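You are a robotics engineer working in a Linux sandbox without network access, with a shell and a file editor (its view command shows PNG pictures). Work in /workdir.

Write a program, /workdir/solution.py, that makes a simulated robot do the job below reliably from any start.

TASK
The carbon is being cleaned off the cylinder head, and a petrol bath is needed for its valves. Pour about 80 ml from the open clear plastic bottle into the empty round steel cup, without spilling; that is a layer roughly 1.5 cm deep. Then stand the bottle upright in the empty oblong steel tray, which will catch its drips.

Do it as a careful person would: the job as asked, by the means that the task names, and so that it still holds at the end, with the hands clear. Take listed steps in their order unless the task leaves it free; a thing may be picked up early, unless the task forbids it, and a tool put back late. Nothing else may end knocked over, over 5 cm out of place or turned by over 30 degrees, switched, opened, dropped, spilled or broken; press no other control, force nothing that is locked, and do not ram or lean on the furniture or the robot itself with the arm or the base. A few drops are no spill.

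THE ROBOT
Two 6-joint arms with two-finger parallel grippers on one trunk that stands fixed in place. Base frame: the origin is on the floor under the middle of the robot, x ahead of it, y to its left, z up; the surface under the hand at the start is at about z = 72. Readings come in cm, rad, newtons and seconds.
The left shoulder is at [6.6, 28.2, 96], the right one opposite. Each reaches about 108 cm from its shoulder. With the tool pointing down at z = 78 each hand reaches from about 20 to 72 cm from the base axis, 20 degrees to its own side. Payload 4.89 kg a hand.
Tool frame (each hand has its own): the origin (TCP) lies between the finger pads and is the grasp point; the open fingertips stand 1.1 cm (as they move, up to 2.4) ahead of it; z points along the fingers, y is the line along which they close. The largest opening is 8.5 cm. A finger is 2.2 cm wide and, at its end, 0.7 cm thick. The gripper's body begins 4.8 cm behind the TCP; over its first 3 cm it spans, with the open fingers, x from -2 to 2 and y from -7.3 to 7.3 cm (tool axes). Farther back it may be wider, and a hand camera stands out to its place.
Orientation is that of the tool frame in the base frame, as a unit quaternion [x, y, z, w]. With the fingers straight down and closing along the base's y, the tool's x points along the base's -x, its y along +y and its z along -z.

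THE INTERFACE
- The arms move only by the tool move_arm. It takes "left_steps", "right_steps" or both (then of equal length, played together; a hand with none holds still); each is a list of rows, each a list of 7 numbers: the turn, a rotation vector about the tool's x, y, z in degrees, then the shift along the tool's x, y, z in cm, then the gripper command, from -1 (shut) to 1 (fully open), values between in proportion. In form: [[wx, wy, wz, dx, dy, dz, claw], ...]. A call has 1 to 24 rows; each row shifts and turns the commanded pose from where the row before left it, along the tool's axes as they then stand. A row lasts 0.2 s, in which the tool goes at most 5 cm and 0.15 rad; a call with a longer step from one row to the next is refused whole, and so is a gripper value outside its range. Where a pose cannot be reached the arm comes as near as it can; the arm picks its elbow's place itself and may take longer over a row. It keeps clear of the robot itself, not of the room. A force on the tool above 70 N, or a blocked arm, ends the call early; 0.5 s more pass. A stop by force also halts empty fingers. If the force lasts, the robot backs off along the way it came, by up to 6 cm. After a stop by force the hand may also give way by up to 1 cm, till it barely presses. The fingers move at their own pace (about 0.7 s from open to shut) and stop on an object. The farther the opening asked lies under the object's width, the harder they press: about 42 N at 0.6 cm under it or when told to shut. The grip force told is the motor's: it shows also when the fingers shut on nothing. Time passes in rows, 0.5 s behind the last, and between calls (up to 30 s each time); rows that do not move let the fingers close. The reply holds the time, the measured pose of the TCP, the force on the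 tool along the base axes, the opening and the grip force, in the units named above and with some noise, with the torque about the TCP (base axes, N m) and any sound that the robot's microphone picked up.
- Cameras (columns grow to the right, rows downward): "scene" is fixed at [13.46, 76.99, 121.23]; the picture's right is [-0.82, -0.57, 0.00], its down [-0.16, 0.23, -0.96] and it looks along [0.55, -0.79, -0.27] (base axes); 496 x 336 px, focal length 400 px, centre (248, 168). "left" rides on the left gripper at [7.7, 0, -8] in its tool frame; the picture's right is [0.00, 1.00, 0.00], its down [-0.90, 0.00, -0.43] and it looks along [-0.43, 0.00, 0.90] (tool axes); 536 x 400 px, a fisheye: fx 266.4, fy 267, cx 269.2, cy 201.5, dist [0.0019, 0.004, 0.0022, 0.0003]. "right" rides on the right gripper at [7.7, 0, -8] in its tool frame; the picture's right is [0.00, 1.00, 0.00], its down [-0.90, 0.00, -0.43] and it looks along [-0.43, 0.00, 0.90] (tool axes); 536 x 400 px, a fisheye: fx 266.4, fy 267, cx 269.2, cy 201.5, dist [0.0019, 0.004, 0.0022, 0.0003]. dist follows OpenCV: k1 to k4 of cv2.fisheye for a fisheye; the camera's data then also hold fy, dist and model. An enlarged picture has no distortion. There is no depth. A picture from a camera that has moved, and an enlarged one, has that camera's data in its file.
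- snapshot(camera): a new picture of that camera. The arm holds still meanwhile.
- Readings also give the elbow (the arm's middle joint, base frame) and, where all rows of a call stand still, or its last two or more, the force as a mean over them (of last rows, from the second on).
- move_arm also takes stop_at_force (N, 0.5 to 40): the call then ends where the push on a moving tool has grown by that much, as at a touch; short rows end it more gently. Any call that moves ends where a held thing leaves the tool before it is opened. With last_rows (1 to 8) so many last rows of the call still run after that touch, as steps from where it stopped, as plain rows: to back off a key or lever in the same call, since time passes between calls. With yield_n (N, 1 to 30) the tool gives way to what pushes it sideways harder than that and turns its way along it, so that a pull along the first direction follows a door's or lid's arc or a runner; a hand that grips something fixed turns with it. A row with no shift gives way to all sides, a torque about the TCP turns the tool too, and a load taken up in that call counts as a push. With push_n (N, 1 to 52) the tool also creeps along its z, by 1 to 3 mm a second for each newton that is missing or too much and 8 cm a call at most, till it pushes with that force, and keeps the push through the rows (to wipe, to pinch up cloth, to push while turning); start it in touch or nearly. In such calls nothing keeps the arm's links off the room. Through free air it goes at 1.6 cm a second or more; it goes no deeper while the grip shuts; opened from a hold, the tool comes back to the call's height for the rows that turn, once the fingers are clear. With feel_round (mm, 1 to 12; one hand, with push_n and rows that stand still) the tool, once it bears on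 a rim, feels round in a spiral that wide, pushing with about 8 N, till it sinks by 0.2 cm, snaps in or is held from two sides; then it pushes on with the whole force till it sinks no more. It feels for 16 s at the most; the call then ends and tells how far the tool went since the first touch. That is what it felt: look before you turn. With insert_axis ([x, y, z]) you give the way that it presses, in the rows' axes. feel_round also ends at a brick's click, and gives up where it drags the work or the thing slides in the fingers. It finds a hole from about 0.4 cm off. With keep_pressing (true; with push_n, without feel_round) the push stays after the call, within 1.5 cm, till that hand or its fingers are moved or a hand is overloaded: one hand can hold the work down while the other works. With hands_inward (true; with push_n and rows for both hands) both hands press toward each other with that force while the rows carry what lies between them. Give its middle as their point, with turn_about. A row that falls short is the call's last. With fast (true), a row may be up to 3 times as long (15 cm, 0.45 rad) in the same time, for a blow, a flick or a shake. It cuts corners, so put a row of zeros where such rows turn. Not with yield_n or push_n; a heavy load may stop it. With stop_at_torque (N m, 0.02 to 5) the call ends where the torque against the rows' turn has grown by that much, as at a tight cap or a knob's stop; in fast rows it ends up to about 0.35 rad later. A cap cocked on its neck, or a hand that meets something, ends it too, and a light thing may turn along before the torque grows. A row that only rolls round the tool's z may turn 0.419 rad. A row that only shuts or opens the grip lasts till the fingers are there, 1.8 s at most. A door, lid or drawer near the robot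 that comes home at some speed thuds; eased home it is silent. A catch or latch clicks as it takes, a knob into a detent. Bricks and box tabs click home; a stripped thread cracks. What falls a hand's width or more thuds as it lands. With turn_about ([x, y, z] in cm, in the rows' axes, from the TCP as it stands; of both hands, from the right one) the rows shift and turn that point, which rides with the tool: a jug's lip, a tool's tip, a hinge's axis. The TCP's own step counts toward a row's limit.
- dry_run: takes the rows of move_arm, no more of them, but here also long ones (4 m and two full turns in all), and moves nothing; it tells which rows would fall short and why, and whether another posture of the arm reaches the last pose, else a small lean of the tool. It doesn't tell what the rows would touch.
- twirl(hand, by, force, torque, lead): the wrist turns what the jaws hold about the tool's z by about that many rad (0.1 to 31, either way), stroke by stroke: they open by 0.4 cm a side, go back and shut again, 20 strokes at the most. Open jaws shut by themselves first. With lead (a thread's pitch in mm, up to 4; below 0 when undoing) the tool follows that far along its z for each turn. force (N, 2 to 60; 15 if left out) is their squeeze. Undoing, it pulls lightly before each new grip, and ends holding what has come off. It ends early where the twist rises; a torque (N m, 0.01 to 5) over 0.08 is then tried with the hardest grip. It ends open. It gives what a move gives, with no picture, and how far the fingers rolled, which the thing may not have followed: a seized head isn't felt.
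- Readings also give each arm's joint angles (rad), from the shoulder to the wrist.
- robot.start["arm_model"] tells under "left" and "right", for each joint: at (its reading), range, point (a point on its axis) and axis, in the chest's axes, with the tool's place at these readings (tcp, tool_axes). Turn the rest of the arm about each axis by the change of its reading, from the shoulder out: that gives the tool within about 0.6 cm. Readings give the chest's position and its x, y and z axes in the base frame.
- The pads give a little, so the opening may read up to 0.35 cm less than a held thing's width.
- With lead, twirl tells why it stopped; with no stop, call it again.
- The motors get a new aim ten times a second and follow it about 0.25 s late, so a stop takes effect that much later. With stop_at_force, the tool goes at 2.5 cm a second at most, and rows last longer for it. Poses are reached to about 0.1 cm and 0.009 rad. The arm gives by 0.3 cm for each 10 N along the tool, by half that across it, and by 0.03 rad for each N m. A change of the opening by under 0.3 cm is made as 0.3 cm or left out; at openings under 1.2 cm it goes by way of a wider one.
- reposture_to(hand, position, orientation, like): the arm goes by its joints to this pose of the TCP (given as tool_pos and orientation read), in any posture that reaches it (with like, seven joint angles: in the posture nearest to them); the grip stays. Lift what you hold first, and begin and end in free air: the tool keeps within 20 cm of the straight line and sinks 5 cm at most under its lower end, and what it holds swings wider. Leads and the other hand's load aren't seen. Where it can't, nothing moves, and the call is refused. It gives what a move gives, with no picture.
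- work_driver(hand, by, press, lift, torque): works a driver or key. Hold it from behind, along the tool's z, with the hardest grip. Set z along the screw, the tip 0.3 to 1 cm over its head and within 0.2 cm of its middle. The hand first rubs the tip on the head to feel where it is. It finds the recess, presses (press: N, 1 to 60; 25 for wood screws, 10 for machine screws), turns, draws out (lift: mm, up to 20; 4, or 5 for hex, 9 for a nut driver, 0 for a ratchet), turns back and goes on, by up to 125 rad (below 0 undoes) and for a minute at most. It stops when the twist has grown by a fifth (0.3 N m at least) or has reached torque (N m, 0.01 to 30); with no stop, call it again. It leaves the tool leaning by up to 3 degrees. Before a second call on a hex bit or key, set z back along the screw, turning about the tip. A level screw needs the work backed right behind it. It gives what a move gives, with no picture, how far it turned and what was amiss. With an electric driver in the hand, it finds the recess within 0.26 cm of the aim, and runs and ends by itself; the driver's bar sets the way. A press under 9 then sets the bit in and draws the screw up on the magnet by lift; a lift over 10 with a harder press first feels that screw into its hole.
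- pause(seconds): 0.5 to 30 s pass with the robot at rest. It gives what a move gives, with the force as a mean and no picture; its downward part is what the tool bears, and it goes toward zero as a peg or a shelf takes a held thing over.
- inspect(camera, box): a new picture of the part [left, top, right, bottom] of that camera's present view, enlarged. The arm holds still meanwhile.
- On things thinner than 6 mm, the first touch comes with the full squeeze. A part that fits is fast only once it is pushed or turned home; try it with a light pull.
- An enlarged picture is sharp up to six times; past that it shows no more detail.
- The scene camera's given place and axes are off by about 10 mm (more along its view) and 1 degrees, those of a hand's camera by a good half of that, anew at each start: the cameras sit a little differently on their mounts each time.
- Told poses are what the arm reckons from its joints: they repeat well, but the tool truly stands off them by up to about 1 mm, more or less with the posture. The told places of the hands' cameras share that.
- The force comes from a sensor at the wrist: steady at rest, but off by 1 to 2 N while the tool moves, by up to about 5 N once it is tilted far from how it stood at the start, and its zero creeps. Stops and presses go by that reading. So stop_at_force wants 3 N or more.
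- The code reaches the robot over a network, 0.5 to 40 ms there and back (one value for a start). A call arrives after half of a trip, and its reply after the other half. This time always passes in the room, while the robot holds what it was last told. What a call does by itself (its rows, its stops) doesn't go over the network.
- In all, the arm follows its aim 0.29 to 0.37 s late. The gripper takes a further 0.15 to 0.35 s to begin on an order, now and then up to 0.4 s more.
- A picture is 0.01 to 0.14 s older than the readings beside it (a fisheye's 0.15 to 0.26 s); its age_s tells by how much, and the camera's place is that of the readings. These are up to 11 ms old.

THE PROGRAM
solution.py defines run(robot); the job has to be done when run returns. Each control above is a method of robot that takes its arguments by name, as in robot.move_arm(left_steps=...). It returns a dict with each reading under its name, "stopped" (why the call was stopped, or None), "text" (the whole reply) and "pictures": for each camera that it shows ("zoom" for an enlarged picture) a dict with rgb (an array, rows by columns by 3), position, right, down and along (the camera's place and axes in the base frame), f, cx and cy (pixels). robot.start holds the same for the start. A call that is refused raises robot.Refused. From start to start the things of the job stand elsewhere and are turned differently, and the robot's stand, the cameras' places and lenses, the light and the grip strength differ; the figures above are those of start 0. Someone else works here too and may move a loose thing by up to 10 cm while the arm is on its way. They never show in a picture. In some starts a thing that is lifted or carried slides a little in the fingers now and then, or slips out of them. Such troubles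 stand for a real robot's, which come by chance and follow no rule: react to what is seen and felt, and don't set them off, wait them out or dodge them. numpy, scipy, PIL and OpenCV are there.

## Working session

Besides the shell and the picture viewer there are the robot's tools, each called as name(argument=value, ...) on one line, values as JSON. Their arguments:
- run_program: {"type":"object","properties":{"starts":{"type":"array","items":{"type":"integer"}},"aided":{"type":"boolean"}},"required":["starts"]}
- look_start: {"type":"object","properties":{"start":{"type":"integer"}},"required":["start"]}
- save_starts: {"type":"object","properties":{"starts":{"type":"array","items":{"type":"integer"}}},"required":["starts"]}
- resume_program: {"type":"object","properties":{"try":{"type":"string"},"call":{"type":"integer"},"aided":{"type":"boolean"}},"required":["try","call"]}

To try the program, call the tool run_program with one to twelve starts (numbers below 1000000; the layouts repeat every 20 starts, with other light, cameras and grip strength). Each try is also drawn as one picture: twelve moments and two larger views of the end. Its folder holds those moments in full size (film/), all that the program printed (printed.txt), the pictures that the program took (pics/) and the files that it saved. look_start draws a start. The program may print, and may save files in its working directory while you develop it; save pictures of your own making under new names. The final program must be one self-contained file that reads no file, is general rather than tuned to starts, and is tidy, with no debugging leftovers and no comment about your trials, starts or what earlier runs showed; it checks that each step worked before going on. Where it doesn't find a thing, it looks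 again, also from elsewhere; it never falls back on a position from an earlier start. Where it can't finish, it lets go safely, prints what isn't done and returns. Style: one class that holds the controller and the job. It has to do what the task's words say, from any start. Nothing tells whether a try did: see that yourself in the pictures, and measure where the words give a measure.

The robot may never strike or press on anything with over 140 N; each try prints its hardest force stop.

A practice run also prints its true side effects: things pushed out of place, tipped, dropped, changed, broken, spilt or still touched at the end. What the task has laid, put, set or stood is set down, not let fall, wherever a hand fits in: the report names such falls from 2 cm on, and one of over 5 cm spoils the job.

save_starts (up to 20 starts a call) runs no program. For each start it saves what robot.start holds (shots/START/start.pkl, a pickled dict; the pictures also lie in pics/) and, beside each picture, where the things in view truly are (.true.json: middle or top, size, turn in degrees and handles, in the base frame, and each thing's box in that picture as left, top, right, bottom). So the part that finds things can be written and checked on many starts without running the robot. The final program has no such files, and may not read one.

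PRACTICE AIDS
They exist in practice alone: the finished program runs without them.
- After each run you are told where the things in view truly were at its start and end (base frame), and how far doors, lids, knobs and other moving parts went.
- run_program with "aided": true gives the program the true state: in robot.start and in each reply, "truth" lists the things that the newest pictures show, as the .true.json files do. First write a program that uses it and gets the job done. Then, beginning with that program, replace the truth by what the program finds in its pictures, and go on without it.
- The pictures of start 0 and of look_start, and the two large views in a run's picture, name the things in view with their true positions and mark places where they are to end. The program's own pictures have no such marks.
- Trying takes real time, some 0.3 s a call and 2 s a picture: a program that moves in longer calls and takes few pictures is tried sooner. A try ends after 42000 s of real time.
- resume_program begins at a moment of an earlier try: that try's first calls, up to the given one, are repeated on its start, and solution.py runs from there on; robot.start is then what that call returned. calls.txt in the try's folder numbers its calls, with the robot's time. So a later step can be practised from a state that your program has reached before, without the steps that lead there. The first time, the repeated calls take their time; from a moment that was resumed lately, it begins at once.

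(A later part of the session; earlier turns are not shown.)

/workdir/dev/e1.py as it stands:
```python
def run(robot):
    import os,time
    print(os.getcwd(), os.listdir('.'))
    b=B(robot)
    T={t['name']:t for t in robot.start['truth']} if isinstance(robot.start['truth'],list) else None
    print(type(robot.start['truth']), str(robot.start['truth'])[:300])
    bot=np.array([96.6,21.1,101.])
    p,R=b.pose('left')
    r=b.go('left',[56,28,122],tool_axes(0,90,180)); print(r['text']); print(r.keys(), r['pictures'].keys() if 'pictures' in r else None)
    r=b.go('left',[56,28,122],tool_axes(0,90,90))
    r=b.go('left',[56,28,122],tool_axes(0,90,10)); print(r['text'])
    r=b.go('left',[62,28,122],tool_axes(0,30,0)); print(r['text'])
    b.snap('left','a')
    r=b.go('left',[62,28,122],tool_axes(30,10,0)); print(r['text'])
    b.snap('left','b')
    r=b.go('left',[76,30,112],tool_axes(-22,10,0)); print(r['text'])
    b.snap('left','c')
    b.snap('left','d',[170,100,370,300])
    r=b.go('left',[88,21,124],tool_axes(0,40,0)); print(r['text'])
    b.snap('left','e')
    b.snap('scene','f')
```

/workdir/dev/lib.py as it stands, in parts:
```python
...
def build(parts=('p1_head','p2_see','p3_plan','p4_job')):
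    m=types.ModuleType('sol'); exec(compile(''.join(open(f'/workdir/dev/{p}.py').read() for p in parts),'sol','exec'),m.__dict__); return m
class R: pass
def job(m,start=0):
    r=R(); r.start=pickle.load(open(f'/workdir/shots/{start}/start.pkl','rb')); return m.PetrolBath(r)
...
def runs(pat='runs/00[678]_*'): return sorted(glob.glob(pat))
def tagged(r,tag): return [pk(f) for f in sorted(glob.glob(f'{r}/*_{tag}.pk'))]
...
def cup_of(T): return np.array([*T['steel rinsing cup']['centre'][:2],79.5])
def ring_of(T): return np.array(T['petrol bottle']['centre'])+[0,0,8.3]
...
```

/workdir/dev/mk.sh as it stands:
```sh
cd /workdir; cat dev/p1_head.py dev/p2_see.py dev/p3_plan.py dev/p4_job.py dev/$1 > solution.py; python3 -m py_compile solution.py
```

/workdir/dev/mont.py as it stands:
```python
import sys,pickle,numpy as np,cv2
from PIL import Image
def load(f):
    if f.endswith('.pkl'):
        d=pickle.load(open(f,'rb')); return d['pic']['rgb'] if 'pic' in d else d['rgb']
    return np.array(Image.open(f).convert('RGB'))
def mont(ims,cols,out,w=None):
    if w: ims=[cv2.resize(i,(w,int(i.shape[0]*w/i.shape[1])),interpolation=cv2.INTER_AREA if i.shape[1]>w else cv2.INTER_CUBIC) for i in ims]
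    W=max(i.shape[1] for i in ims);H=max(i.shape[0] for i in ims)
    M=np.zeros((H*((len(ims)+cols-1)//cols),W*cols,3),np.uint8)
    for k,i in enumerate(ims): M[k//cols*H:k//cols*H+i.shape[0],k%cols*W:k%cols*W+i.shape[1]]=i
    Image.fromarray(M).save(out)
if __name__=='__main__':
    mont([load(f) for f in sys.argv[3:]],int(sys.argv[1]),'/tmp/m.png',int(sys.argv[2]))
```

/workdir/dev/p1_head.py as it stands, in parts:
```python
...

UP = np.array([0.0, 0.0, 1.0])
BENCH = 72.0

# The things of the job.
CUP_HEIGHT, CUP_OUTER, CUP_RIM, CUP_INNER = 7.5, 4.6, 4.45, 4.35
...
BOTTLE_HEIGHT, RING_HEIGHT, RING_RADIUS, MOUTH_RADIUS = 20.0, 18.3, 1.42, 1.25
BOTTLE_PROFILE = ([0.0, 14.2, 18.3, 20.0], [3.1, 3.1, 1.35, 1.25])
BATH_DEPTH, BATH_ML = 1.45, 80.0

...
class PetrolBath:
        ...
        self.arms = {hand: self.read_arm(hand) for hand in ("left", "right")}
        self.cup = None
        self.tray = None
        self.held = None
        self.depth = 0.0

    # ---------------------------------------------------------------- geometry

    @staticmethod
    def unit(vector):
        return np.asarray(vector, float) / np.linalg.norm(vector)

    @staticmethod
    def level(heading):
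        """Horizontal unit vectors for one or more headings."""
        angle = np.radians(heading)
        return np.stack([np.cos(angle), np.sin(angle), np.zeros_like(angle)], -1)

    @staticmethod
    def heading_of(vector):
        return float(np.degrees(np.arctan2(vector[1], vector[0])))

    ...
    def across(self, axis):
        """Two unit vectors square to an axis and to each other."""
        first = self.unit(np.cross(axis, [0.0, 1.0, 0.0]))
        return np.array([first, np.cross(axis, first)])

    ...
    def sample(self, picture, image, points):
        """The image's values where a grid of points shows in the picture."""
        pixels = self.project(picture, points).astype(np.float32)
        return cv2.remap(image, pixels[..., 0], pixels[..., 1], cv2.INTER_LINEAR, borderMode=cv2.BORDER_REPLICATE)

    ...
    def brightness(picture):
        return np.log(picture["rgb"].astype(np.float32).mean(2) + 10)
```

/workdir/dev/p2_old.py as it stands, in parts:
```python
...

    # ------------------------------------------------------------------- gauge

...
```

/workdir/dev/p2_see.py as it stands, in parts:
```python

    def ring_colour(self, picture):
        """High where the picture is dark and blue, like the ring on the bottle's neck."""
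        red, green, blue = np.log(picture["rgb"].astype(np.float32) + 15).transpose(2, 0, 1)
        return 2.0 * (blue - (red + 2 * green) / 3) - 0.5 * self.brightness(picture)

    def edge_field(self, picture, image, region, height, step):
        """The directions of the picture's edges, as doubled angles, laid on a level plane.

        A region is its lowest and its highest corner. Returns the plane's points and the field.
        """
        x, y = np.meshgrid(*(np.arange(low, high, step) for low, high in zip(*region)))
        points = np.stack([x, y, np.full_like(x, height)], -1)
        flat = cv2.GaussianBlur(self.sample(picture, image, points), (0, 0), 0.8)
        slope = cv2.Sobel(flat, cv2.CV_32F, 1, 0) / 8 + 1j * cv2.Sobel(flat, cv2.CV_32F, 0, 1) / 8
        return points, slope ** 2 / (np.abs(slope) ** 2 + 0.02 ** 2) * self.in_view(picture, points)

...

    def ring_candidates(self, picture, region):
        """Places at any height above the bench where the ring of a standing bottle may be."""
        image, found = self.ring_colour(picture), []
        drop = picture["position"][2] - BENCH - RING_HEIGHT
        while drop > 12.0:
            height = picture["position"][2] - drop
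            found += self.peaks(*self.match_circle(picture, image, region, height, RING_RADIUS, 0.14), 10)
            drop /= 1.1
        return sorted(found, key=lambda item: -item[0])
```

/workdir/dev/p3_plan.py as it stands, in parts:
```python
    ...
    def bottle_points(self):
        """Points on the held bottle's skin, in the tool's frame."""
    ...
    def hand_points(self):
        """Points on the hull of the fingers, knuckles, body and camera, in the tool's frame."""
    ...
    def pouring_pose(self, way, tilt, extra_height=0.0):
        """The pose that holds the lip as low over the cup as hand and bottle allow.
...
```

View /tmp/m.png

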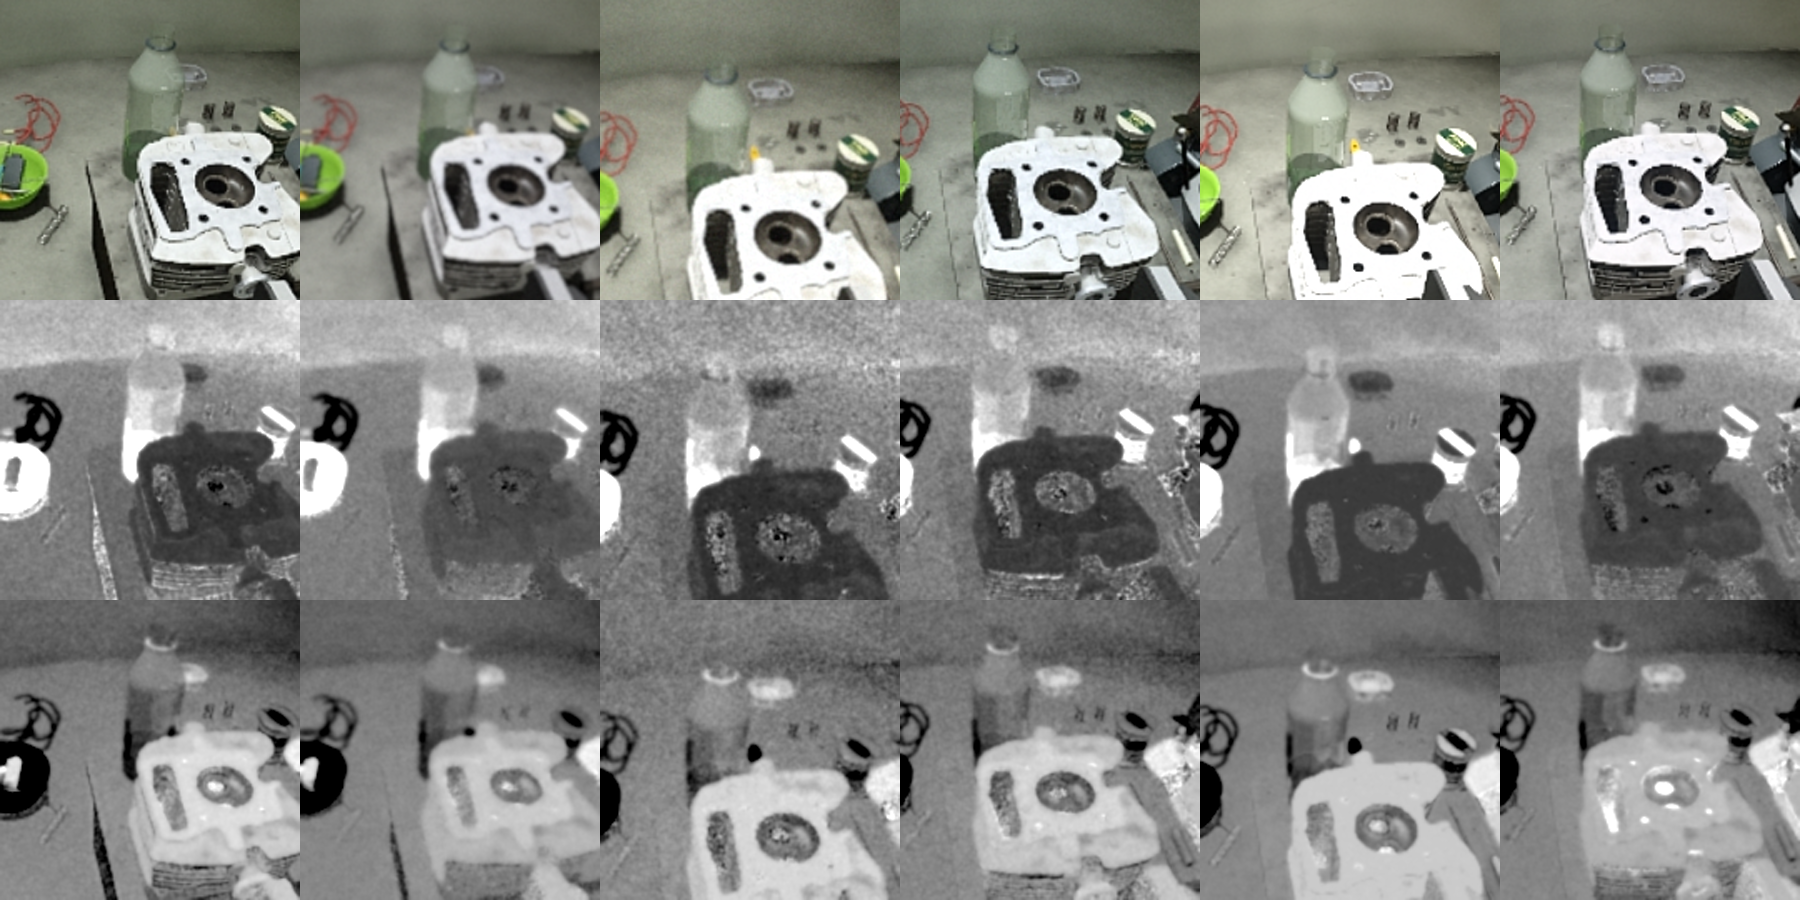

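```bash
cd /workdir; python3 - <<'E'
s=open('dev/p2_see.py').read()
a=s.index("    def ring_colour"); b=s.index("    def edge_field")
s=s[:a]+'''    @staticmethod
    def tint(picture, weights):
        """A colour cue that does not depend on the exposure: weights on the logarithms of red, green and blue."""
        return np.log(picture["rgb"].astype(np.float32) + 15) @ np.array(weights, np.float32)

'''+s[b:]
a=s.index("    def ring_candidates")
s=s[:a]+'''    def bottle_score(self, picture, rings):
        """How much a standing bottle shows under each of these rings: a blue arc over a greener body."""
        toward = (picture["position"] - rings) * [1, 1, 0]
        toward /= np.linalg.norm(toward, axis=1, keepdims=True)
        frames = np.stack([toward, np.cross(UP, toward), np.broadcast_to(UP, toward.shape)], 1)

        def contrast(image, inside, *outsides):
            values = [self.sample(picture, image, rings[:, None] + points @ frames) for points in (inside, *outsides)]
            return values[0] - np.max(values[1:], axis=0)

        arc = RING_RADIUS * self.level(np.linspace(-75, 75, 7))
        aside = 0.45 * (arc / RING_RADIUS - UP)
        ring = contrast(self.tint(picture, BLUE), arc, arc + aside, arc - aside)
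        heights = np.repeat([15.5, 14.0, 12.0, 10.0, 8.0], 2)[:, None]
        sides = np.tile([[0, 1, 0], [0, -1, 0]], (5, 1))
        outline = (heights - RING_HEIGHT) * UP + np.interp(heights, *BOTTLE_PROFILE) * sides
        body = contrast(cv2.GaussianBlur(self.tint(picture, GREEN), (0, 0), 1.2),
                        outline - 0.6 * sides, outline + 0.7 * sides)
        return (np.tanh(ring / 0.06).mean(1) + np.tanh(body / 0.025).mean(1)) / 2

    def ring_candidates(self, picture):
        """Places at any distance where the ring of a standing bottle may be."""
        ahead = self.level(self.heading_of(picture["along"]) + np.arange(-55, 55, 0.25))
        dips = np.radians(np.arange(5, 70, 0.2))[:, None, None]
        rays = np.cos(dips) * ahead - np.sin(dips) * UP
        blue = cv2.GaussianBlur(self.sample(picture, self.tint(picture, BLUE), picture["position"] + rays), (7, 3), 0)
        ridge = blue - np.maximum(np.roll(blue, 5, 0), np.roll(blue, -5, 0))
        ridge[ridge < np.maximum(np.roll(ridge, 1, 0), np.roll(ridge, -1, 0))] = 0
        rows, columns = np.unravel_index(np.argsort(-ridge, axis=None)[:2000], ridge.shape)
        distances = np.geomspace(18.0, 70.0, 16)[:, None, None]
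        rings = (picture["position"] + distances * rays[rows, columns] + RING_RADIUS * ahead[columns]).reshape(-1, 3)
        rings = rings[rings[:, 2] > BENCH + RING_HEIGHT - 4]
        scores, found = self.bottle_score(picture, rings), []
        while len(found) < 3:
            best = rings[scores.argmax()]
            found.append((float(scores.max()), best))
            scores[np.linalg.norm(np.cross(rings - best, self.unit(best - picture["position"])), axis=1) < 3.0] = -1
        return found

    def fit_circle(self, picture, image, middle, axis, radius, spans, profile):
        """Fit a circle of known radius to the places where a filter across it answers most strongly.

        Returns its middle and the share of its length that lies on such places.
        """
        around = self.level(np.arange(0, 360, 5.0))[:, :2] @ self.across(axis)
        tangents = np.cross(axis, around)
        for span in spans:
            offsets = np.arange(-span - 0.4, span + 0.41, 0.02)
            rays = middle + radius * around - picture["position"]
            outward = np.cross(rays, tangents)
            outward /= np.linalg.norm(outward, axis=1, keepdims=True)
            points = picture["position"] + rays[:, None] + outward[:, None] * offsets[:, None]
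            answer = profile(self.sample(picture, image, points))[:, 20:-20]
            planes = np.cross(rays + outward * offsets[20 + answer.argmax(1), None], tangents)
            planes /= np.linalg.norm(planes, axis=1, keepdims=True)
            fit = least_squares(lambda trial: ((trial + radius * around - picture["position"]) * planes).sum(1),
                                middle, loss="cauchy", f_scale=span / 6)
            middle = fit.x
        return middle, float(np.mean(np.abs(fit.fun) < 0.08))

    def fit_rim(self, picture, guess, spans=(1.5, 0.8, 0.4, 0.4)):
        """The cup's rim, by its inner edge: it is brighter than the wall below it."""
        return self.fit_circle(picture, self.brightness(picture), guess, UP, CUP_INNER, spans,
                               lambda values: gaussian_filter1d(values, 2.0, order=1))

    def fit_ring(self, picture, guess, axis=UP, spans=(0.8, 0.5, 0.3, 0.3)):
        """The ring on the bottle's neck, as a band that is bluer than both its sides."""
        def band(values):
            values = gaussian_filter1d(values, 3.0)
            return values - np.maximum(np.roll(values, 13, 1), np.roll(values, -13, 1))

        return self.fit_circle(picture, self.tint(picture, BLUE), guess, axis, RING_RADIUS, spans, band)
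'''
o=open('dev/p2_old.py').read(); s+="\n"+o[o.index("    # ------------------------------------------------------------------- gauge"):]
open('dev/p2_see.py','w').write(s)
s=open('dev/p1_head.py').read()
s=s.replace("BATH_DEPTH, BATH_ML","BLUE, GREEN = (-0.38, -0.72, 0.95), (-0.5, 1.0, -0.5)\nBATH_DEPTH, BATH_ML")
open('dev/p1_head.py','w').write(s)
E
cat > /tmp/b.py <<'E'
import sys,time; sys.path.insert(0,'/workdir/dev')
from lib import *
m=build(); j=job(m)
for r in runs():
    d=tagged(r,'far')[0]; p=d['pic']; c=ring_of(d['truth']); t=time.time(); C=j.ring_candidates(p); t=time.time()-t
    z=tagged(r,'farz')[0]['pic']; q,sh=j.fit_ring(z,C[0][1])
    print(r[5:],f"{C[0][0]:.2f} {C[0][1]-c} next {C[1][0]:.2f} {t:.1f}s  zoom {q-c} {sh:.2f} score {j.bottle_score(z,q[None])[0]:.2f}")
E
python3 /tmp/b.py
```

```text
006_start14 0.83 [-1.91  0.39  2.44] next 0.74 0.1s  zoom [-0.6   0.05  1.46] 0.93 score 0.85
006_start3 0.83 [-5.49  0.58  2.98] next 0.69 0.1s  zoom [ 0.3  -1.3  -0.89] 0.93 score 0.81
007_start20 0.88 [-2.27  0.21  1.84] next 0.66 0.1s  zoom [-0.42 -0.1   0.77] 1.00 score 0.95
007_start21 0.84 [ 4.24 -0.46 -1.56] next 0.59 0.1s  zoom [0.34 0.37 0.72] 0.99 score 0.87
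007_start22 0.90 [-0.34  0.65  0.7 ] next 0.58 0.1s  zoom [ 0.83 -0.05 -0.17] 0.92 score 0.94
007_start24 0.88 [-4.82  1.16  3.68] next 0.62 0.1s  zoom [-0.79 -0.01  1.12] 0.99 score 0.86
007_start25 0.92 [-1.21 -0.16  0.29] next 0.61 0.1s  zoom [-0.82 -0.35 -0.05] 0.99 score 0.94
007_start27 0.88 [-2.75  1.14  2.17] next 0.66 0.1s  zoom [-0.01  0.36  0.65] 0.97 score 0.94
008_start25 0.92 [-1.14 -0.01  0.3 ] next 0.60 0.1s  zoom [-0.69 -0.35 -0.14] 1.00 score 0.95
008_start27 0.87 [-2.75  0.97  2.18] next 0.64 0.1s  zoom [0.06 0.31 0.59] 0.97 score 0.90
008_start28 0.89 [-1.02  0.65  0.14] next 0.60 0.1s  zoom [ 0.2   0.02 -0.67] 1.00 score 0.95
008_start29 0.87 [ 0.53  0.48 -0.53] next 0.55 0.1s  zoom [-0.06  0.36 -0.29] 0.93 score 0.95
008_start30 0.80 [ 3.33 -0.68 -2.91] next 0.67 0.1s  zoom [-0.02 -0.02 -0.86] 0.83 score 0.86
008_start31 0.81 [0.82 0.44 0.08] next 0.66 0.1s  zoom [0.74 0.25 0.08] 0.94 score 0.84
008_start32 0.90 [-3.09  1.35  1.57] next 0.67 0.1s  zoom [ 0.09  0.58 -0.23] 0.97 score 0.94
008_start33 0.88 [-3.19  1.16  1.42] next 0.59 0.1s  zoom [ 0.49  0.18 -0.86] 1.00 score 0.95
008_start35 0.85 [ 3.69 -0.76 -2.38] next 0.61 0.1s  zoom [ 0.45 -0.12 -0.47] 0.96 score 0.85
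008_start36 0.89 [ 0.85 -0.32 -0.9 ] next 0.64 0.1s  zoom [ 1.86 -0.68 -1.58] 1.00 score 0.91
008_start37 0.91 [-3.16  0.85  1.65] next 0.63 0.1s  zoom [ 0.57 -0.26 -0.53] 1.00 score 0.95
008_start38 0.80 [-2.36  0.95  1.43] next 0.59 0.1s  zoom [ 0.46  0.09 -0.49] 0.94 score 0.85
```

```bash
cd /workdir; cat > /tmp/b.py <<'E'
import sys,time; sys.path.insert(0,'/workdir/dev')
from lib import *
m=build(); j=job(m)
for r in runs('runs/00[68]_*'):
    out=[]; prev=None
    for d in tagged(r,'farz')+tagged(r,'roll')+tagged(r,'stay')+tagged(r,'hold')[:1]:
        p=d['pic']; c=ring_of(d['truth']); P,R=d['pose']['left']
        g=c+(R@prev if prev is not None else 0)
        q,sh=j.fit_ring(p,g,spans=(1.2,.8,.5,.3,.3)); e=R.T@(q-c); prev=e if d['tag']!='farz' else None
        out.append(f"{e[0]:5.2f}{e[1]:6.2f}{e[2]:6.2f}({sh*10:.0f})")
    print(r[-2:],' |'.join(out))
E
python3 /tmp/b.py
```

```text
14  1.15  0.06 -0.99(10) | 0.84 -0.03 -0.52(9) | 0.84  0.14 -0.41(10) | 0.88  0.01 -0.73(10) | 0.64 -0.04 -0.51(10) | 0.64 -0.03 -0.57(8) | 0.54 -0.04 -0.13(7)
t3 -0.65  1.22  0.75(10) |-0.61  0.75  0.53(10) |-0.56  0.97  0.75(10) |-0.56  0.87  0.41(10) |-0.76  0.84  0.68(10) |-0.60  0.68  0.61(9) |-0.81  0.66  1.11(8)
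25 -0.36  0.48 -0.48(10) |-0.10  0.36 -0.53(9) |-0.03  0.41 -0.61(10) |-0.10  0.46 -0.70(10) |-0.20  0.39 -0.43(9) |-0.18  0.36 -0.44(9) |-0.22  0.32  0.01(9)
27  0.55 -0.32 -0.21(10) | 0.91 -0.12 -0.36(9) | 0.58  0.11 -0.35(10) | 0.72 -0.15 -0.52(10) | 0.68 -0.08 -0.30(10) | 0.64 -0.09 -0.31(9) | 0.56 -0.04  0.14(8)
28 -0.56 -0.06  0.41(10) |-0.36 -0.30  0.43(9) |-0.26  0.09  0.39(10) |-0.41 -0.09  0.32(10) |-0.56 -0.05  0.51(9) |-0.48 -0.10  0.49(9) |-0.63 -0.08  0.93(9)
29 -0.31 -0.34 -0.01(9) |-0.42 -0.34  0.23(10) |-0.31 -0.27  0.45(10) |-0.40 -0.30  0.26(10) |-0.70 -0.34  0.50(10) |-0.60 -0.34  0.49(9) |-0.75 -0.47  0.86(9)
30 -0.80  0.02  0.23(8) |-0.48  0.05  0.15(9) |-0.80  0.08  0.12(10) |-0.51 -0.02 -0.15(10) |-0.61 -0.08  0.02(9) |-0.49 -0.11  0.01(9) |-0.63 -0.12  0.31(9)
31  0.31 -0.37  0.62(9) | 0.31 -0.02  0.54(9) | 0.28 -0.05  0.36(10) | 0.35 -0.08  0.28(10) | 0.23 -0.02  0.64(9) | 0.33 -0.00  0.39(9) | 0.18  0.00  0.98(8)
32 -0.22 -0.58  0.08(10) | 0.14 -0.44 -0.11(9) | 0.10 -0.00 -0.16(10) |-0.07 -0.27 -0.16(9) |-0.07 -0.14 -0.02(9) | 0.02 -0.13 -0.13(9) |-0.12 -0.23  0.33(8)
33 -0.66 -0.26  0.72(10) |-0.60 -0.05  0.52(9) |-0.50  0.04  0.49(10) |-0.59 -0.07  0.43(10) |-0.77  0.01  0.43(10) |-0.73 -0.03  0.47(9) |-0.87 -0.04  0.93(9)
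35 -0.29  0.04  0.62(10) |-0.48  0.10  0.70(10) |-0.52  0.05  0.90(10) |-0.47  0.10  0.69(10) |-0.57  0.01  0.76(10) |-0.59 -0.08  0.88(9) |-0.76 -0.05  1.35(9)
36 -0.82  0.34  2.35(10) |-0.68  0.36  2.13(9) |-0.73  0.43  2.15(10) |-0.72  0.35  2.15(10) |-0.76  0.46  2.21(8) |-0.72  0.44  2.20(9) |-0.87  0.44  2.71(9)
37 -0.29  0.16  0.74(10) |-0.06  0.33  0.50(9) |-0.26  0.32  0.52(10) |-0.10  0.27  0.38(10) |-0.20  0.26  0.64(10) |-0.13  0.22  0.60(9) |-0.25  0.22  0.96(8)
38 -0.31 -0.17  0.60(9) |-0.23 -0.09  0.51(10) |-0.18 -0.09  0.44(10) |-0.17 -0.11  0.35(10) |-0.29 -0.04  0.66(10) |-0.20 -0.08  0.43(9) |-0.32 -0.19  1.02(9)
```

```bash
cd /workdir; python3 - <<'E'
s=open('dev/p2_see.py').read()
a=s.index("    def fit_circle"); b=s.index("    # ------------------------------------------------------------------- gauge")
s=s[:a]+'''    def fit_oval(self, picture, image, middle, radii, spans, profile):
        """Fit an oval of known radius vectors to the places where a filter across it answers most strongly.

        Returns its middle and the share of its length that lies on such places.
        """
        angles = np.arange(0, 360, 5.0)
        around, tangents = self.level(angles)[:, :2] @ radii, self.level(angles + 90)[:, :2] @ radii
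        for span in spans:
            offsets = np.arange(-span - 0.4, span + 0.41, 0.02)
            rays = middle + around - picture["position"]
            outward = self.unit(np.cross(rays, tangents))
            points = picture["position"] + rays[:, None] + outward[:, None] * offsets[:, None]
            answer = profile(self.sample(picture, image, points))[:, 20:-20]
            planes = self.unit(np.cross(rays + outward * offsets[20 + answer.argmax(1), None], tangents))
            fit = least_squares(lambda trial: ((trial + around - picture["position"]) * planes).sum(1),
                                middle, loss="cauchy", f_scale=span / 6)
            middle = fit.x
        return middle, float(np.mean(np.abs(fit.fun) < 0.08))

    def fit_rim(self, picture, guess, spans=(1.5, 0.8, 0.4, 0.4)):
        """The cup's rim, by its inner edge: it is brighter than the wall below it."""
        return self.fit_oval(picture, self.brightness(picture), guess, CUP_INNER * LEVEL, spans,
                             lambda values: gaussian_filter1d(values, 2.0, order=1))

    def fit_ring(self, picture, guess, shape=LEVEL):
        """The ring on the bottle's neck, as a band that is bluer than both its sides."""
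        def band(values):
            values = gaussian_filter1d(values, 3.0)
            return values - np.maximum(np.roll(values, 13, 1), np.roll(values, -13, 1))

        return self.fit_oval(picture, self.tint(picture, BLUE), guess, RING_RADIUS * shape, (0.8, 0.5, 0.3, 0.3), band)

'''+s[b:]
s=s.replace('''        toward = (picture["position"] - rings) * [1, 1, 0]
        toward /= np.linalg.norm(toward, axis=1, keepdims=True)
''','''        toward = self.unit((picture["position"] - rings) * [1, 1, 0])
''')
open('dev/p2_see.py','w').write(s)
s=open('dev/p1_head.py').read()
s=s.replace("UP = np.array([0.0, 0.0, 1.0])\n","UP = np.array([0.0, 0.0, 1.0])\nLEVEL = np.eye(3)[:2]\n").replace("np.linalg.norm(vector)","np.linalg.norm(vector, axis=-1, keepdims=True)")
open('dev/p1_head.py','w').write(s)
E
cat >> dev/lib.py <<'E'
def true_shift(j,r):
    es=[];prev=np.zeros(3)
    for d in tagged(r,'roll'):
        c=ring_of(d['truth']); P,R=d['pose']['left']; q,_=j.fit_ring(d['pic'],c+R@prev); q,_=j.fit_ring(d['pic'],q); prev=R.T@(q-c); es.append(prev)
    return -np.mean(es,0)
def corrected(d,sh,hand='left'):
    p=dict(d['pic']); p['position']=p['position']+d['pose'][hand][1]@sh; return p
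E
cat > /tmp/b.py <<'E'
import sys,time,re; sys.path.insert(0,'/workdir/dev')
from lib import *
m=build(); j=job(m); A=[]
for r in runs('runs/00[68]_*'):
    sh=true_shift(j,r); H=tagged(r,'hold'); w=float(re.search(r'w(\d\.\d)',open(r+'/printed.txt').read())[1])
    out=[]
    for k in (3,4,5):
        d=H[k]; c=cup_of(d['truth']); q,s=j.fit_rim(corrected(d,sh),c+[.5,.5,0]); out.append(f"{q-c} {s:.2f}"); A.append(q-c)
    ax=np.array([np.cos(np.radians(20)),0,-np.sin(np.radians(20))]); ring=5.5*ax; o2=[]
    for d in H:
        P,R=d['pose']['left']; y=np.array([0,1.,0]); shape=np.array([np.cross(y,ax),y*w/6.25])@R.T
        q,s=j.fit_ring(corrected(d,sh),P+R@ring,shape); ring=R.T@(q-P); ax=j.unit(ring*[1,0,1]); o2.append(f"{np.linalg.norm(ring):.1f}/{np.degrees(np.arctan2(-ax[2],ax[0])):.0f}/{ring[1]:.1f}({s*10:.0f})")
    print(r[-2:],' | '.join(out)); print('     ',' '.join(o2))
print(np.array(A).reshape(-1,3,3).mean(0))
E
python3 /tmp/b.py
```

```text
14 [ 0.21 -0.6  -1.3 ] 0.43 | [0.08 0.11 0.04] 0.74 | [0.1  0.25 0.09] 0.56
      5.3/21/-0.1(9) 5.5/29/-0.1(9) 5.3/27/-0.1(6) 5.1/25/-0.1(7) 5.2/26/-0.1(9) 5.2/26/-0.1(7) 5.1/26/-0.1(7) 5.4/32/-0.1(7) 5.3/31/-0.1(8)
t3 [1.75 1.03 0.13] 0.28 | [1.46 0.26 0.04] 0.31 | [ 2.69  1.91 -0.27] 0.29
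      3.6/-41/0.2(8) 4.2/-66/0.1(5) 4.8/-79/0.6(5) 5.0/-77/0.2(4) 4.5/-72/-0.7(4) 4.6/-73/-0.7(4) 4.4/-80/0.1(4) 4.0/-79/0.0(3) 4.2/-80/0.2(4)
25 [0.04 0.18 0.23] 0.71 | [0.1  0.15 0.04] 0.68 | [ 0.18  0.13 -0.  ] 0.54
      5.3/16/-0.1(9) 5.5/18/-0.1(9) 5.4/17/-0.2(9) 5.3/20/-0.1(10) 5.1/19/-0.1(10) 5.2/19/-0.1(10) 5.3/25/-0.1(10) 5.4/30/-0.1(8) 5.3/32/-0.1(9)
27 [0.13 0.17 0.23] 0.67 | [0.46 0.61 0.35] 0.21 | [-0.2  -0.25  0.51] 0.40
      5.3/18/0.1(9) 5.4/20/0.2(10) 5.3/19/0.1(9) 5.3/18/0.1(7) 5.2/18/0.2(8) 5.3/18/0.1(8) 5.3/18/0.2(7) 5.3/18/0.1(8) 5.3/18/0.1(8)
28 [-0.05  0.06 -0.26] 0.86 | [-0.03  0.01 -0.12] 0.85 | [ 0.52  0.43 -0.92] 0.39
      5.4/17/0.0(10) 5.4/18/-0.0(9) 5.4/17/-0.0(10) 5.3/15/-0.0(10) 5.4/17/-0.0(9) 5.3/16/-0.0(10) 5.3/16/-0.0(9) 5.5/18/-0.0(8) 5.4/20/-0.0(10)
29 [ 0.2   0.06 -0.11] 0.81 | [ 0.21  0.12 -0.15] 0.93 | [-0.38 -0.41  0.84] 0.35
      5.4/18/-0.1(10) 5.5/20/-0.1(9) 5.6/20/-0.1(8) 5.3/17/-0.1(8) 5.5/19/-0.1(9) 5.3/17/-0.1(9) 5.4/18/-0.1(9) 5.6/19/-0.1(8) 5.4/17/-0.1(10)
30 [-0.01 -0.31 -1.79] 0.44 | [0.05 0.05 0.04] 0.85 | [0.11 0.14 0.05] 0.61
      5.6/19/0.0(10) 5.8/20/-0.0(10) 5.7/20/-0.0(9) 5.6/18/-0.0(9) 5.7/19/-0.0(9) 5.6/18/-0.0(9) 5.6/19/-0.0(10) 5.6/18/0.0(7) 5.6/19/-0.0(10)
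31 [0.12 0.13 0.24] 0.75 | [ 0.08  0.05 -0.05] 0.79 | [ 0.39  0.13 -0.34] 0.53
      5.5/20/0.1(9) 5.3/18/0.1(10) 5.4/18/0.1(9) 5.4/17/0.1(7) 5.3/16/0.1(9) 5.5/20/0.1(10) 5.4/22/0.1(8) 5.3/21/0.1(7) 5.6/29/0.1(10)
32 [ 0.03 -0.11  0.06] 0.69 | [-0.08 -0.1  -0.04] 0.64 | [-0.11 -0.1  -0.08] 0.67
      5.7/19/0.1(10) 5.8/21/0.1(10) 5.7/20/0.1(10) 5.6/17/0.1(9) 5.7/23/0.1(9) 5.5/21/0.1(9) 5.6/22/0.1(9) 5.8/30/0.0(8) 5.6/29/0.1(8)
33 [ 0.26 -0.18  0.06] 0.85 | [0.09 0.07 0.04] 0.93 | [-0.17 -0.22  0.48] 0.40
      5.5/20/-0.1(9) 5.6/21/-0.1(10) 5.5/21/-0.1(10) 5.4/19/-0.1(7) 5.5/20/-0.1(9) 5.4/19/-0.0(8) 5.6/21/-0.1(7) 5.4/19/-0.0(8) 5.4/19/-0.1(9)
35 [0.2  0.18 0.28] 0.82 | [0.26 0.07 0.05] 0.85 | [0.34 0.11 0.05] 0.60
      5.3/19/-0.1(10) 5.5/21/-0.2(10) 5.5/20/-0.2(9) 5.4/18/-0.2(8) 5.4/19/-0.2(9) 5.3/18/-0.2(9) 5.4/18/-0.2(9) 5.4/19/-0.2(7) 5.3/18/-0.2(9)
36 [ 0.2   0.23 -0.13] 0.78 | [ 0.   0.2 -0.1] 0.71 | [ 0.02  0.16 -0.15] 0.60
      5.5/19/0.1(9) 5.6/21/0.1(10) 5.4/19/0.1(9) 5.3/18/0.1(10) 5.4/18/0.1(10) 5.4/19/0.1(10) 5.4/19/0.1(10) 5.5/20/0.1(8) 5.4/19/0.1(9)
37 [0.15 0.24 0.13] 0.78 | [ 0.19  0.12 -0.1 ] 0.85 | [ 0.19  0.15 -0.12] 0.69
      5.5/19/-0.1(9) 5.6/21/-0.1(10) 5.5/19/-0.1(8) 5.7/20/-0.1(8) 5.6/19/-0.0(7) 5.5/19/0.0(8) 5.8/20/-0.1(7) 5.5/18/-0.1(8) 5.6/19/-0.0(9)
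38 [ 0.28  0.09 -0.04] 0.82 | [ 0.1   0.06 -0.01] 0.92 | [ 0.37  0.11 -0.24] 0.50
      5.4/18/-0.1(10) 5.6/20/-0.1(9) 5.5/25/-0.0(10) 5.1/21/0.0(9) 5.2/22/0.0(10) 5.2/22/0.0(10) 5.3/22/0.0(9) 5.3/23/-0.0(7) 5.2/22/0.0(10)
[[ 0.25  0.08 -0.16]
 [ 0.21  0.13  0.  ]
 [ 0.29  0.18 -0.01]]
```

```bash
cd /workdir; for s in 28 33 37 29 36 25; do echo $s; sed 's/(\([0-9.]*\) /(/g; s/np.float64//; s/([0-9.]* 0.0[01]) //g' runs/008_start$s/log.txt; done; cat > /tmp/a.py <<'E'
import sys; sys.path.insert(0,'/workdir/dev')
from lib import *
ims=[]
for r in runs('runs/008_*'):
    X=tagged(r,'x'); d=X[-2]; ims.append((255*(d['pic']['rgb']/255.)**.75).astype(np.uint8)); cv2.putText(ims[-1],r[-2:],(5,30),0,1,(255,255,0),2)
mont(ims,4,'/tmp/m.png',400)
E
python3 /tmp/a.py
```

```text
28
way ((-95.0), 30.0) rim [31.97 12.06 81.15] 1.0 floor 7.140000000000004
(92.6 0.04) (93.8 0.42) (95.0 0.60) (95.0 0.69) (95.0 0.90) (95.0 0.97) (95.0 1.12) (95.0 1.12) (95.0 1.21) (95.0 1.25) (95.0 1.28) (95.4 1.32) (95.8 1.28) (96.6 1.35) (97.4 1.39) (98.2 1.41) rest 1.6133333333333348
after 1.6033333333333348
33
way ((-95.0), 30.0) rim [63.41  6.77 80.61] 0.9 floor 7.260000000000003
(95.0 0.11) (96.2 0.59) (96.6 0.56) (96.6 0.67) (96.6 0.66) (96.6 0.80) (97.0 0.97) (97.0 0.95) (97.0 0.85) (97.0 1.02) (97.4 0.86) (98.2 1.10) (99.0 1.23) (99.4 1.15) (99.4 1.23) (99.4 1.17) (100.2 1.27) (101.0 1.16) (101.8 1.35) (102.6 1.42) (103.0 1.54) rest 1.636666666666668
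after 1.6333333333333349
37
way ((-95.0), 40.0) rim [61.6   0.83 79.48] 0.9444444444444444 floor 7.240000000000004
(93.8 0.15) (95.0 0.37) (95.4 0.59) (95.4 0.76) (95.4 1.02) (95.4 0.99) (95.4 0.98) (95.4 1.11) (95.4 1.14) (95.8 1.17) (96.2 1.17) (96.6 1.17) (97.4 1.28) (98.2 1.49) (98.6 1.51) rest 1.6333333333333349
after 1.6300000000000014
29
way ((-95.0), 30.0) rim [54.33  7.47 80.15] 0.8666666666666667 floor 7.080000000000004
(95.0 0.07) (96.2 0.43) (97.4 0.66) (97.4 1.00) (97.4 1.10) (97.4 1.19) (97.4 1.30) rest 1.3700000000000012
after 1.3700000000000012
36
way ((-95.0), 60.0) rim [62.3  26.38 81.31] 1.0 floor 7.120000000000004
(95.0 0.02) (96.2 0.19) (97.4 0.53) (97.8 0.71) (97.8 0.93) (97.8 1.06) (97.8 1.08) (97.8 1.06) (97.8 1.04) (98.2 1.13) (99.0 1.27) (99.8 1.54) (100.2 1.19) (100.6 1.31) (101.0 1.50) (101.8 1.46) rest 1.5300000000000014
after 1.526666666666668
25
way ((-95.0), 60.0) rim [61.59 12.31 80.09] 0.8888888888888888 floor 7.020000000000003
(80.0 0.02) (92.6 0.02) (96.2 0.13) (97.4 0.56) (97.8 0.61) (97.8 0.84) (97.8 1.07) (97.8 0.85) (97.8 0.96) (97.8 1.13) (98.2 1.12) (98.2 1.16) (98.6 1.10) (99.0 1.19) (99.8 1.30) (100.6 1.38) (101.0 1.62) rest 1.516666666666668
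after 1.496666666666668
```

View /tmp/m.png

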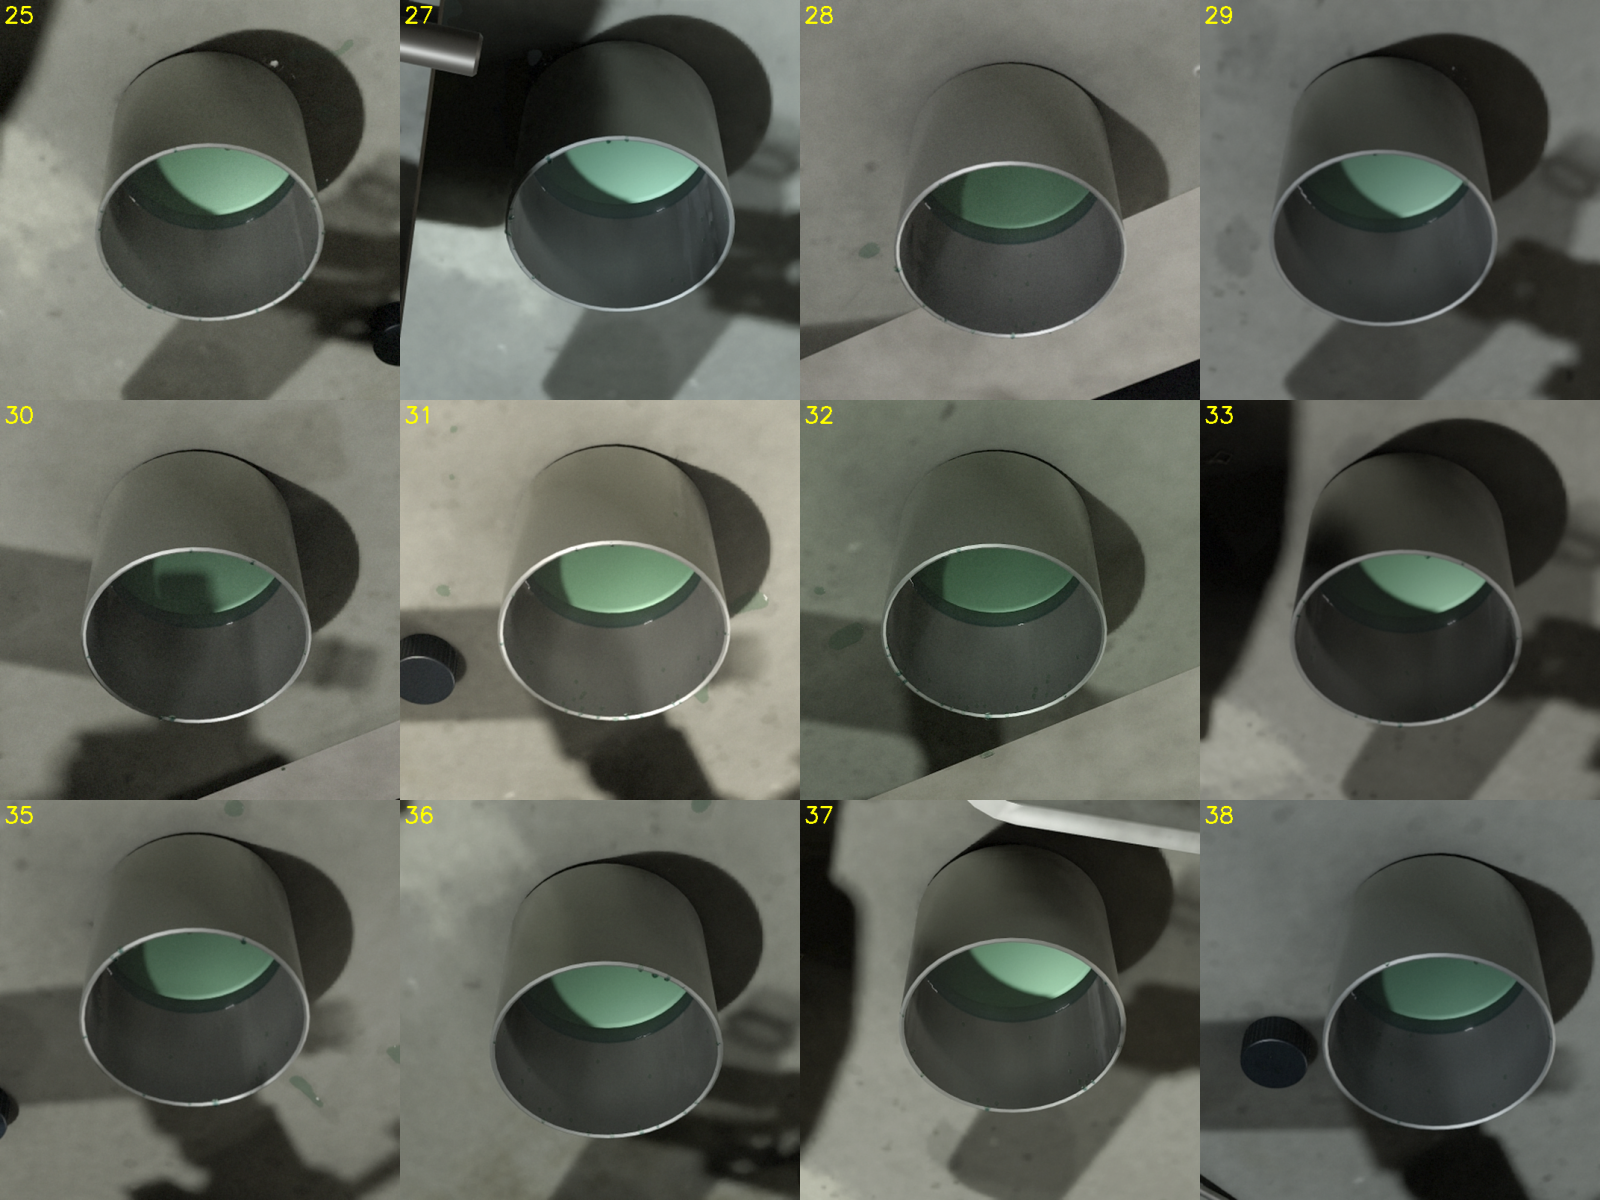

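```bash
cd /workdir; cat > /tmp/a.py <<'E'
import sys; sys.path.insert(0,'/workdir/dev')
from lib import *
m=build(); j=job(m); j.tray=(np.array([48,-30,76.2]),0.); j.cup=np.array([50,15,79.5])
for pv in(20,30):
  ax=np.array([np.cos(np.radians(pv)),0,-np.sin(np.radians(pv))]); j.held=(5.3*ax,ax)
  for hh in(20,30,40,50,60,70):
    row=[]
    for t in(65,80,92,98,105,112):
        P,R=j.pouring_pose((-95.,hh),t); a=R@ax; lip=P+R@j.held[0]+1.7*a+1.25*j.unit(a*a[2]-m.UP)
        B=P+j.bottle_points()@R.T; H=P+j.hand_points()@R.T
        row.append(f"{lip[2]-79.5:.1f}(b{B[:,2].min()-72:.0f},h{H[:,2].min()-72:.0f})")
    print(pv,hh,' '.join(row))
E
python3 /tmp/a.py
```

```text
20 20 5.7(b3,h8) 3.1(b5,h7) 2.1(b8,h7) 1.7(b8,h7) 1.3(b8,h8) 1.3(b9,h9)
20 30 5.7(b3,h7) 3.0(b5,h6) 2.1(b8,h7) 1.7(b8,h7) 1.3(b8,h7) 1.3(b9,h8)
20 40 5.7(b3,h7) 3.0(b5,h6) 2.1(b8,h6) 1.7(b8,h7) 1.3(b8,h7) 1.3(b9,h8)
20 50 6.1(b3,h7) 3.0(b5,h6) 2.1(b8,h6) 1.7(b8,h6) 1.3(b8,h7) 1.4(b9,h8)
20 60 6.6(b4,h7) 3.0(b5,h5) 2.1(b8,h6) 1.7(b8,h6) 1.4(b9,h7) 2.0(b9,h8)
20 70 6.4(b4,h7) 3.3(b5,h6) 2.1(b8,h6) 1.7(b8,h6) 2.0(b9,h7) 2.6(b10,h8)
30 20 5.7(b3,h8) 3.1(b5,h7) 2.1(b8,h7) 1.7(b8,h8) 1.3(b8,h8) 1.7(b9,h9)
30 30 5.7(b3,h7) 3.0(b5,h6) 2.1(b8,h7) 1.7(b8,h7) 1.4(b9,h8) 2.0(b9,h9)
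30 40 5.7(b3,h7) 3.0(b5,h6) 2.1(b8,h6) 1.7(b8,h7) 1.7(b9,h8) 2.4(b10,h9)
30 50 5.7(b3,h7) 3.0(b5,h5) 2.1(b8,h6) 1.7(b8,h6) 2.1(b9,h8) 2.8(b10,h9)
30 60 5.7(b3,h6) 3.0(b5,h5) 2.1(b8,h6) 1.8(b8,h6) 2.5(b10,h8) 3.1(b11,h9)
30 70 6.5(b4,h7) 4.8(b7,h7) 2.1(b8,h5) 2.2(b9,h6) 2.8(b10,h7) 3.5(b11,h8)
```

```bash
cd /workdir; grep -il "grip\|width\|open" runs/00[2-5]*/printed.txt; for d in runs/002_start0 runs/003_start0; do echo $d; head -c 1500 $d/printed.txt; done; grep -n "grip\|claw" dev/e1.py dev/e2.py dev/e3.py | head -20
```

```text
runs/002_start0/printed.txt
runs/003_start0/printed.txt
runs/002_start0
/workdir/runs/002_start0 ['.link', 'solution.py', 'printed.txt', 'pics']
<class 'list'> [{'name': 'petrol bottle', 'centre': [96.6, 21.1, 101.0], 'size': [6.3, 6.3, 20.0], 'yaw': -90.0, 'tilt': 0, 'foot_top_z': [91.0, 111.0]}, {'name': 'steel rinsing cup', 'centre': [65.2, 29.7, 75.8], 'size': [9.2, 9.0, 7.5], 'yaw': -21.0, 'tilt': 0, 'foot_top_z': [72.0, 79.5]}, {'name': 'wash tray', 
clock: 1.7
left_tool_pos: [55.99, 27.99, 121.96]
left_orientation: [0.0, 1.0, 0.0, 0.0]
left_contact_force: [0.4, -0.1, -0.4]
left_moment: [0.02, 0.04, -0.02]
left_grip_width: 8.52
left_gripper_force: 0.2
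left_joint angles: [0.012, 0.04, 0.0, 1.332, 1.372, 1.571, 0.012]
left_elbow: [7.71, 41.3, 138.5]
right_tool_pos: [46.63, -8.73, 114.97]
right_orientation: [0.0, 1.0, 0.0, 0.0]
right_contact_force: [-0.4, 0.3, 0.1]
right_moment: [-0.05, -0.06, 0.0]
right_grip_width: 8.52
right_gripper_force: 0.0
right_joint angles: [0.428, 0.037, 0.0, 1.517, 1.555, 1.571, 0.428]
right_elbow: [7.1, -40.71, 138.51]
left joints allow a turn about the tool's z of: [2.967, -2.967]
chest position: [-0.01, 0.0, 96.0]
chest axes: [[1.0, 0.0, 0.0], [0.0, 1.0, 0.0], [0.0, 0.0, 1.0]]
dict_keys(['stopped', 'text', 'clock', 'left_tool_pos', 'left_orientation', 'left_contact_force', 'left_moment', 'left_grip_width', 'left_gripper_force', 'left_joint angles', 'left_elbow', 'right_tool_pos', 'right_orientation', 'right_contact_force', 'right_moment', 'right_grip_width', 'right_gripper_force', 'right_joint angles', 'right_elboruns/003_start0
2.1 [44.99, -34.99, 120.01] [-0.169, -0.269, 0.0, 1.655, 1.386, 1.567, -0.169] F [-0.4, 0.4, -0.4] [-0.06, -0.05, 0.0] w 8.52 0.0 None []
6.2 [69.97, 25.97, 116.0] [-0.035, 0.106, 0.0, 1.625, -0.11, -1.368, -0.056] F [-0.2, 2.0, 0.0] [-0.08, 0.0, -0.29] w 8.52 0.0 None []
7.8 [85.21, 23.14, 108.67] [0.024, 0.513, 0.0, 1.279, -0.04, -1.428, -0.038] F [-0.7, 1.7, 0.2] [-0.08, 0.01, -0.27] w 8.52 0.0 None []
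9.7 [89.92, 22.34, 105.35] [0.037, 0.651, 0.0, 1.138, -0.047, -1.436, -0.031] F [0.2, 1.7, 0.3] [-0.06, 0.08, -0.28] w 8.52 0.1 None []
11.4 [96.36, 21.1, 103.73] [0.049, 0.857, 0.0, 0.81, -0.192, -1.443, -0.038] F [-5.3, 2.4, 9.4] [-0.07, 1.07, -0.32] w 8.52 0.0 None []
13.7 [96.46, 21.13, 103.76] [0.051, 0.859, 0.0, 0.803, -0.197, -1.449, -0.035] F [-0.1, 1.1, 1.4] [-0.09, 0.04, -0.26] w 6.05 3.6 stopped in row 1 (left hand): the held thing left the tool; the commanded pose is now the measured one []
15.2 [96.51, 21.15, 103.77] [0.049, 0.859, 0.0, 0.805, -0.194, -1.449, -0.035] F [-0.3, 1.7, 0.4] [-0.05, 0.02, -0.27] w 6.07 6.4 None []
17.4 [96.5, 21.02, 116.48] [0.051, 0.883, 0.0, 0.443, -0.51, -1.45, -0.031] F [-0.6, 1.5, -1.0] [-0.05, -0.01, -0.24] w 5.95 5.9 None []
18.9 [96.51, 21.03, 116.49] [0.051, 0.883, 0.0, 0.443, -0.51, -1.45, -0.031] F [-0.4, 1.6, -1.2] [-0.06, -0.01, -0.25] w 5.95 5.7 None []
23.0 [60.14, 27.95, 116.38] [-0.113, -0.148, 0.0, 1.868, -0.122, -1.292, -0.075] F [-0.1, 1.4, -1.1] [-0.06, 0.0, -0.23] w 5.95 5.9 None []
24.9 [55.02, 24.97, 99.95] [-0dev/e2.py:2:    print(r['clock'],r[h+'_tool_pos'],r[h+'_joint angles'],'F',r[h+'_contact_force'],r[h+'_moment'],'w',r[h+'_grip_width'],r[h+'_gripper_force'],r['stopped'],[l for l in r['text'].split('\n') if ':' not in l or 'reach' in l or 'sound' in l])
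dev/e2.py:15:    brief(b.grip('left',2*5.9/8.5-1))
dev/e3.py:13:        if w>=W: b.grip('left',2*w/8.5-1); b.last=robot.pause(seconds=.6); brief(b.last,n=w)
dev/e3.py:40:    b.grip('left',1);p,R=b.pose('left')
```

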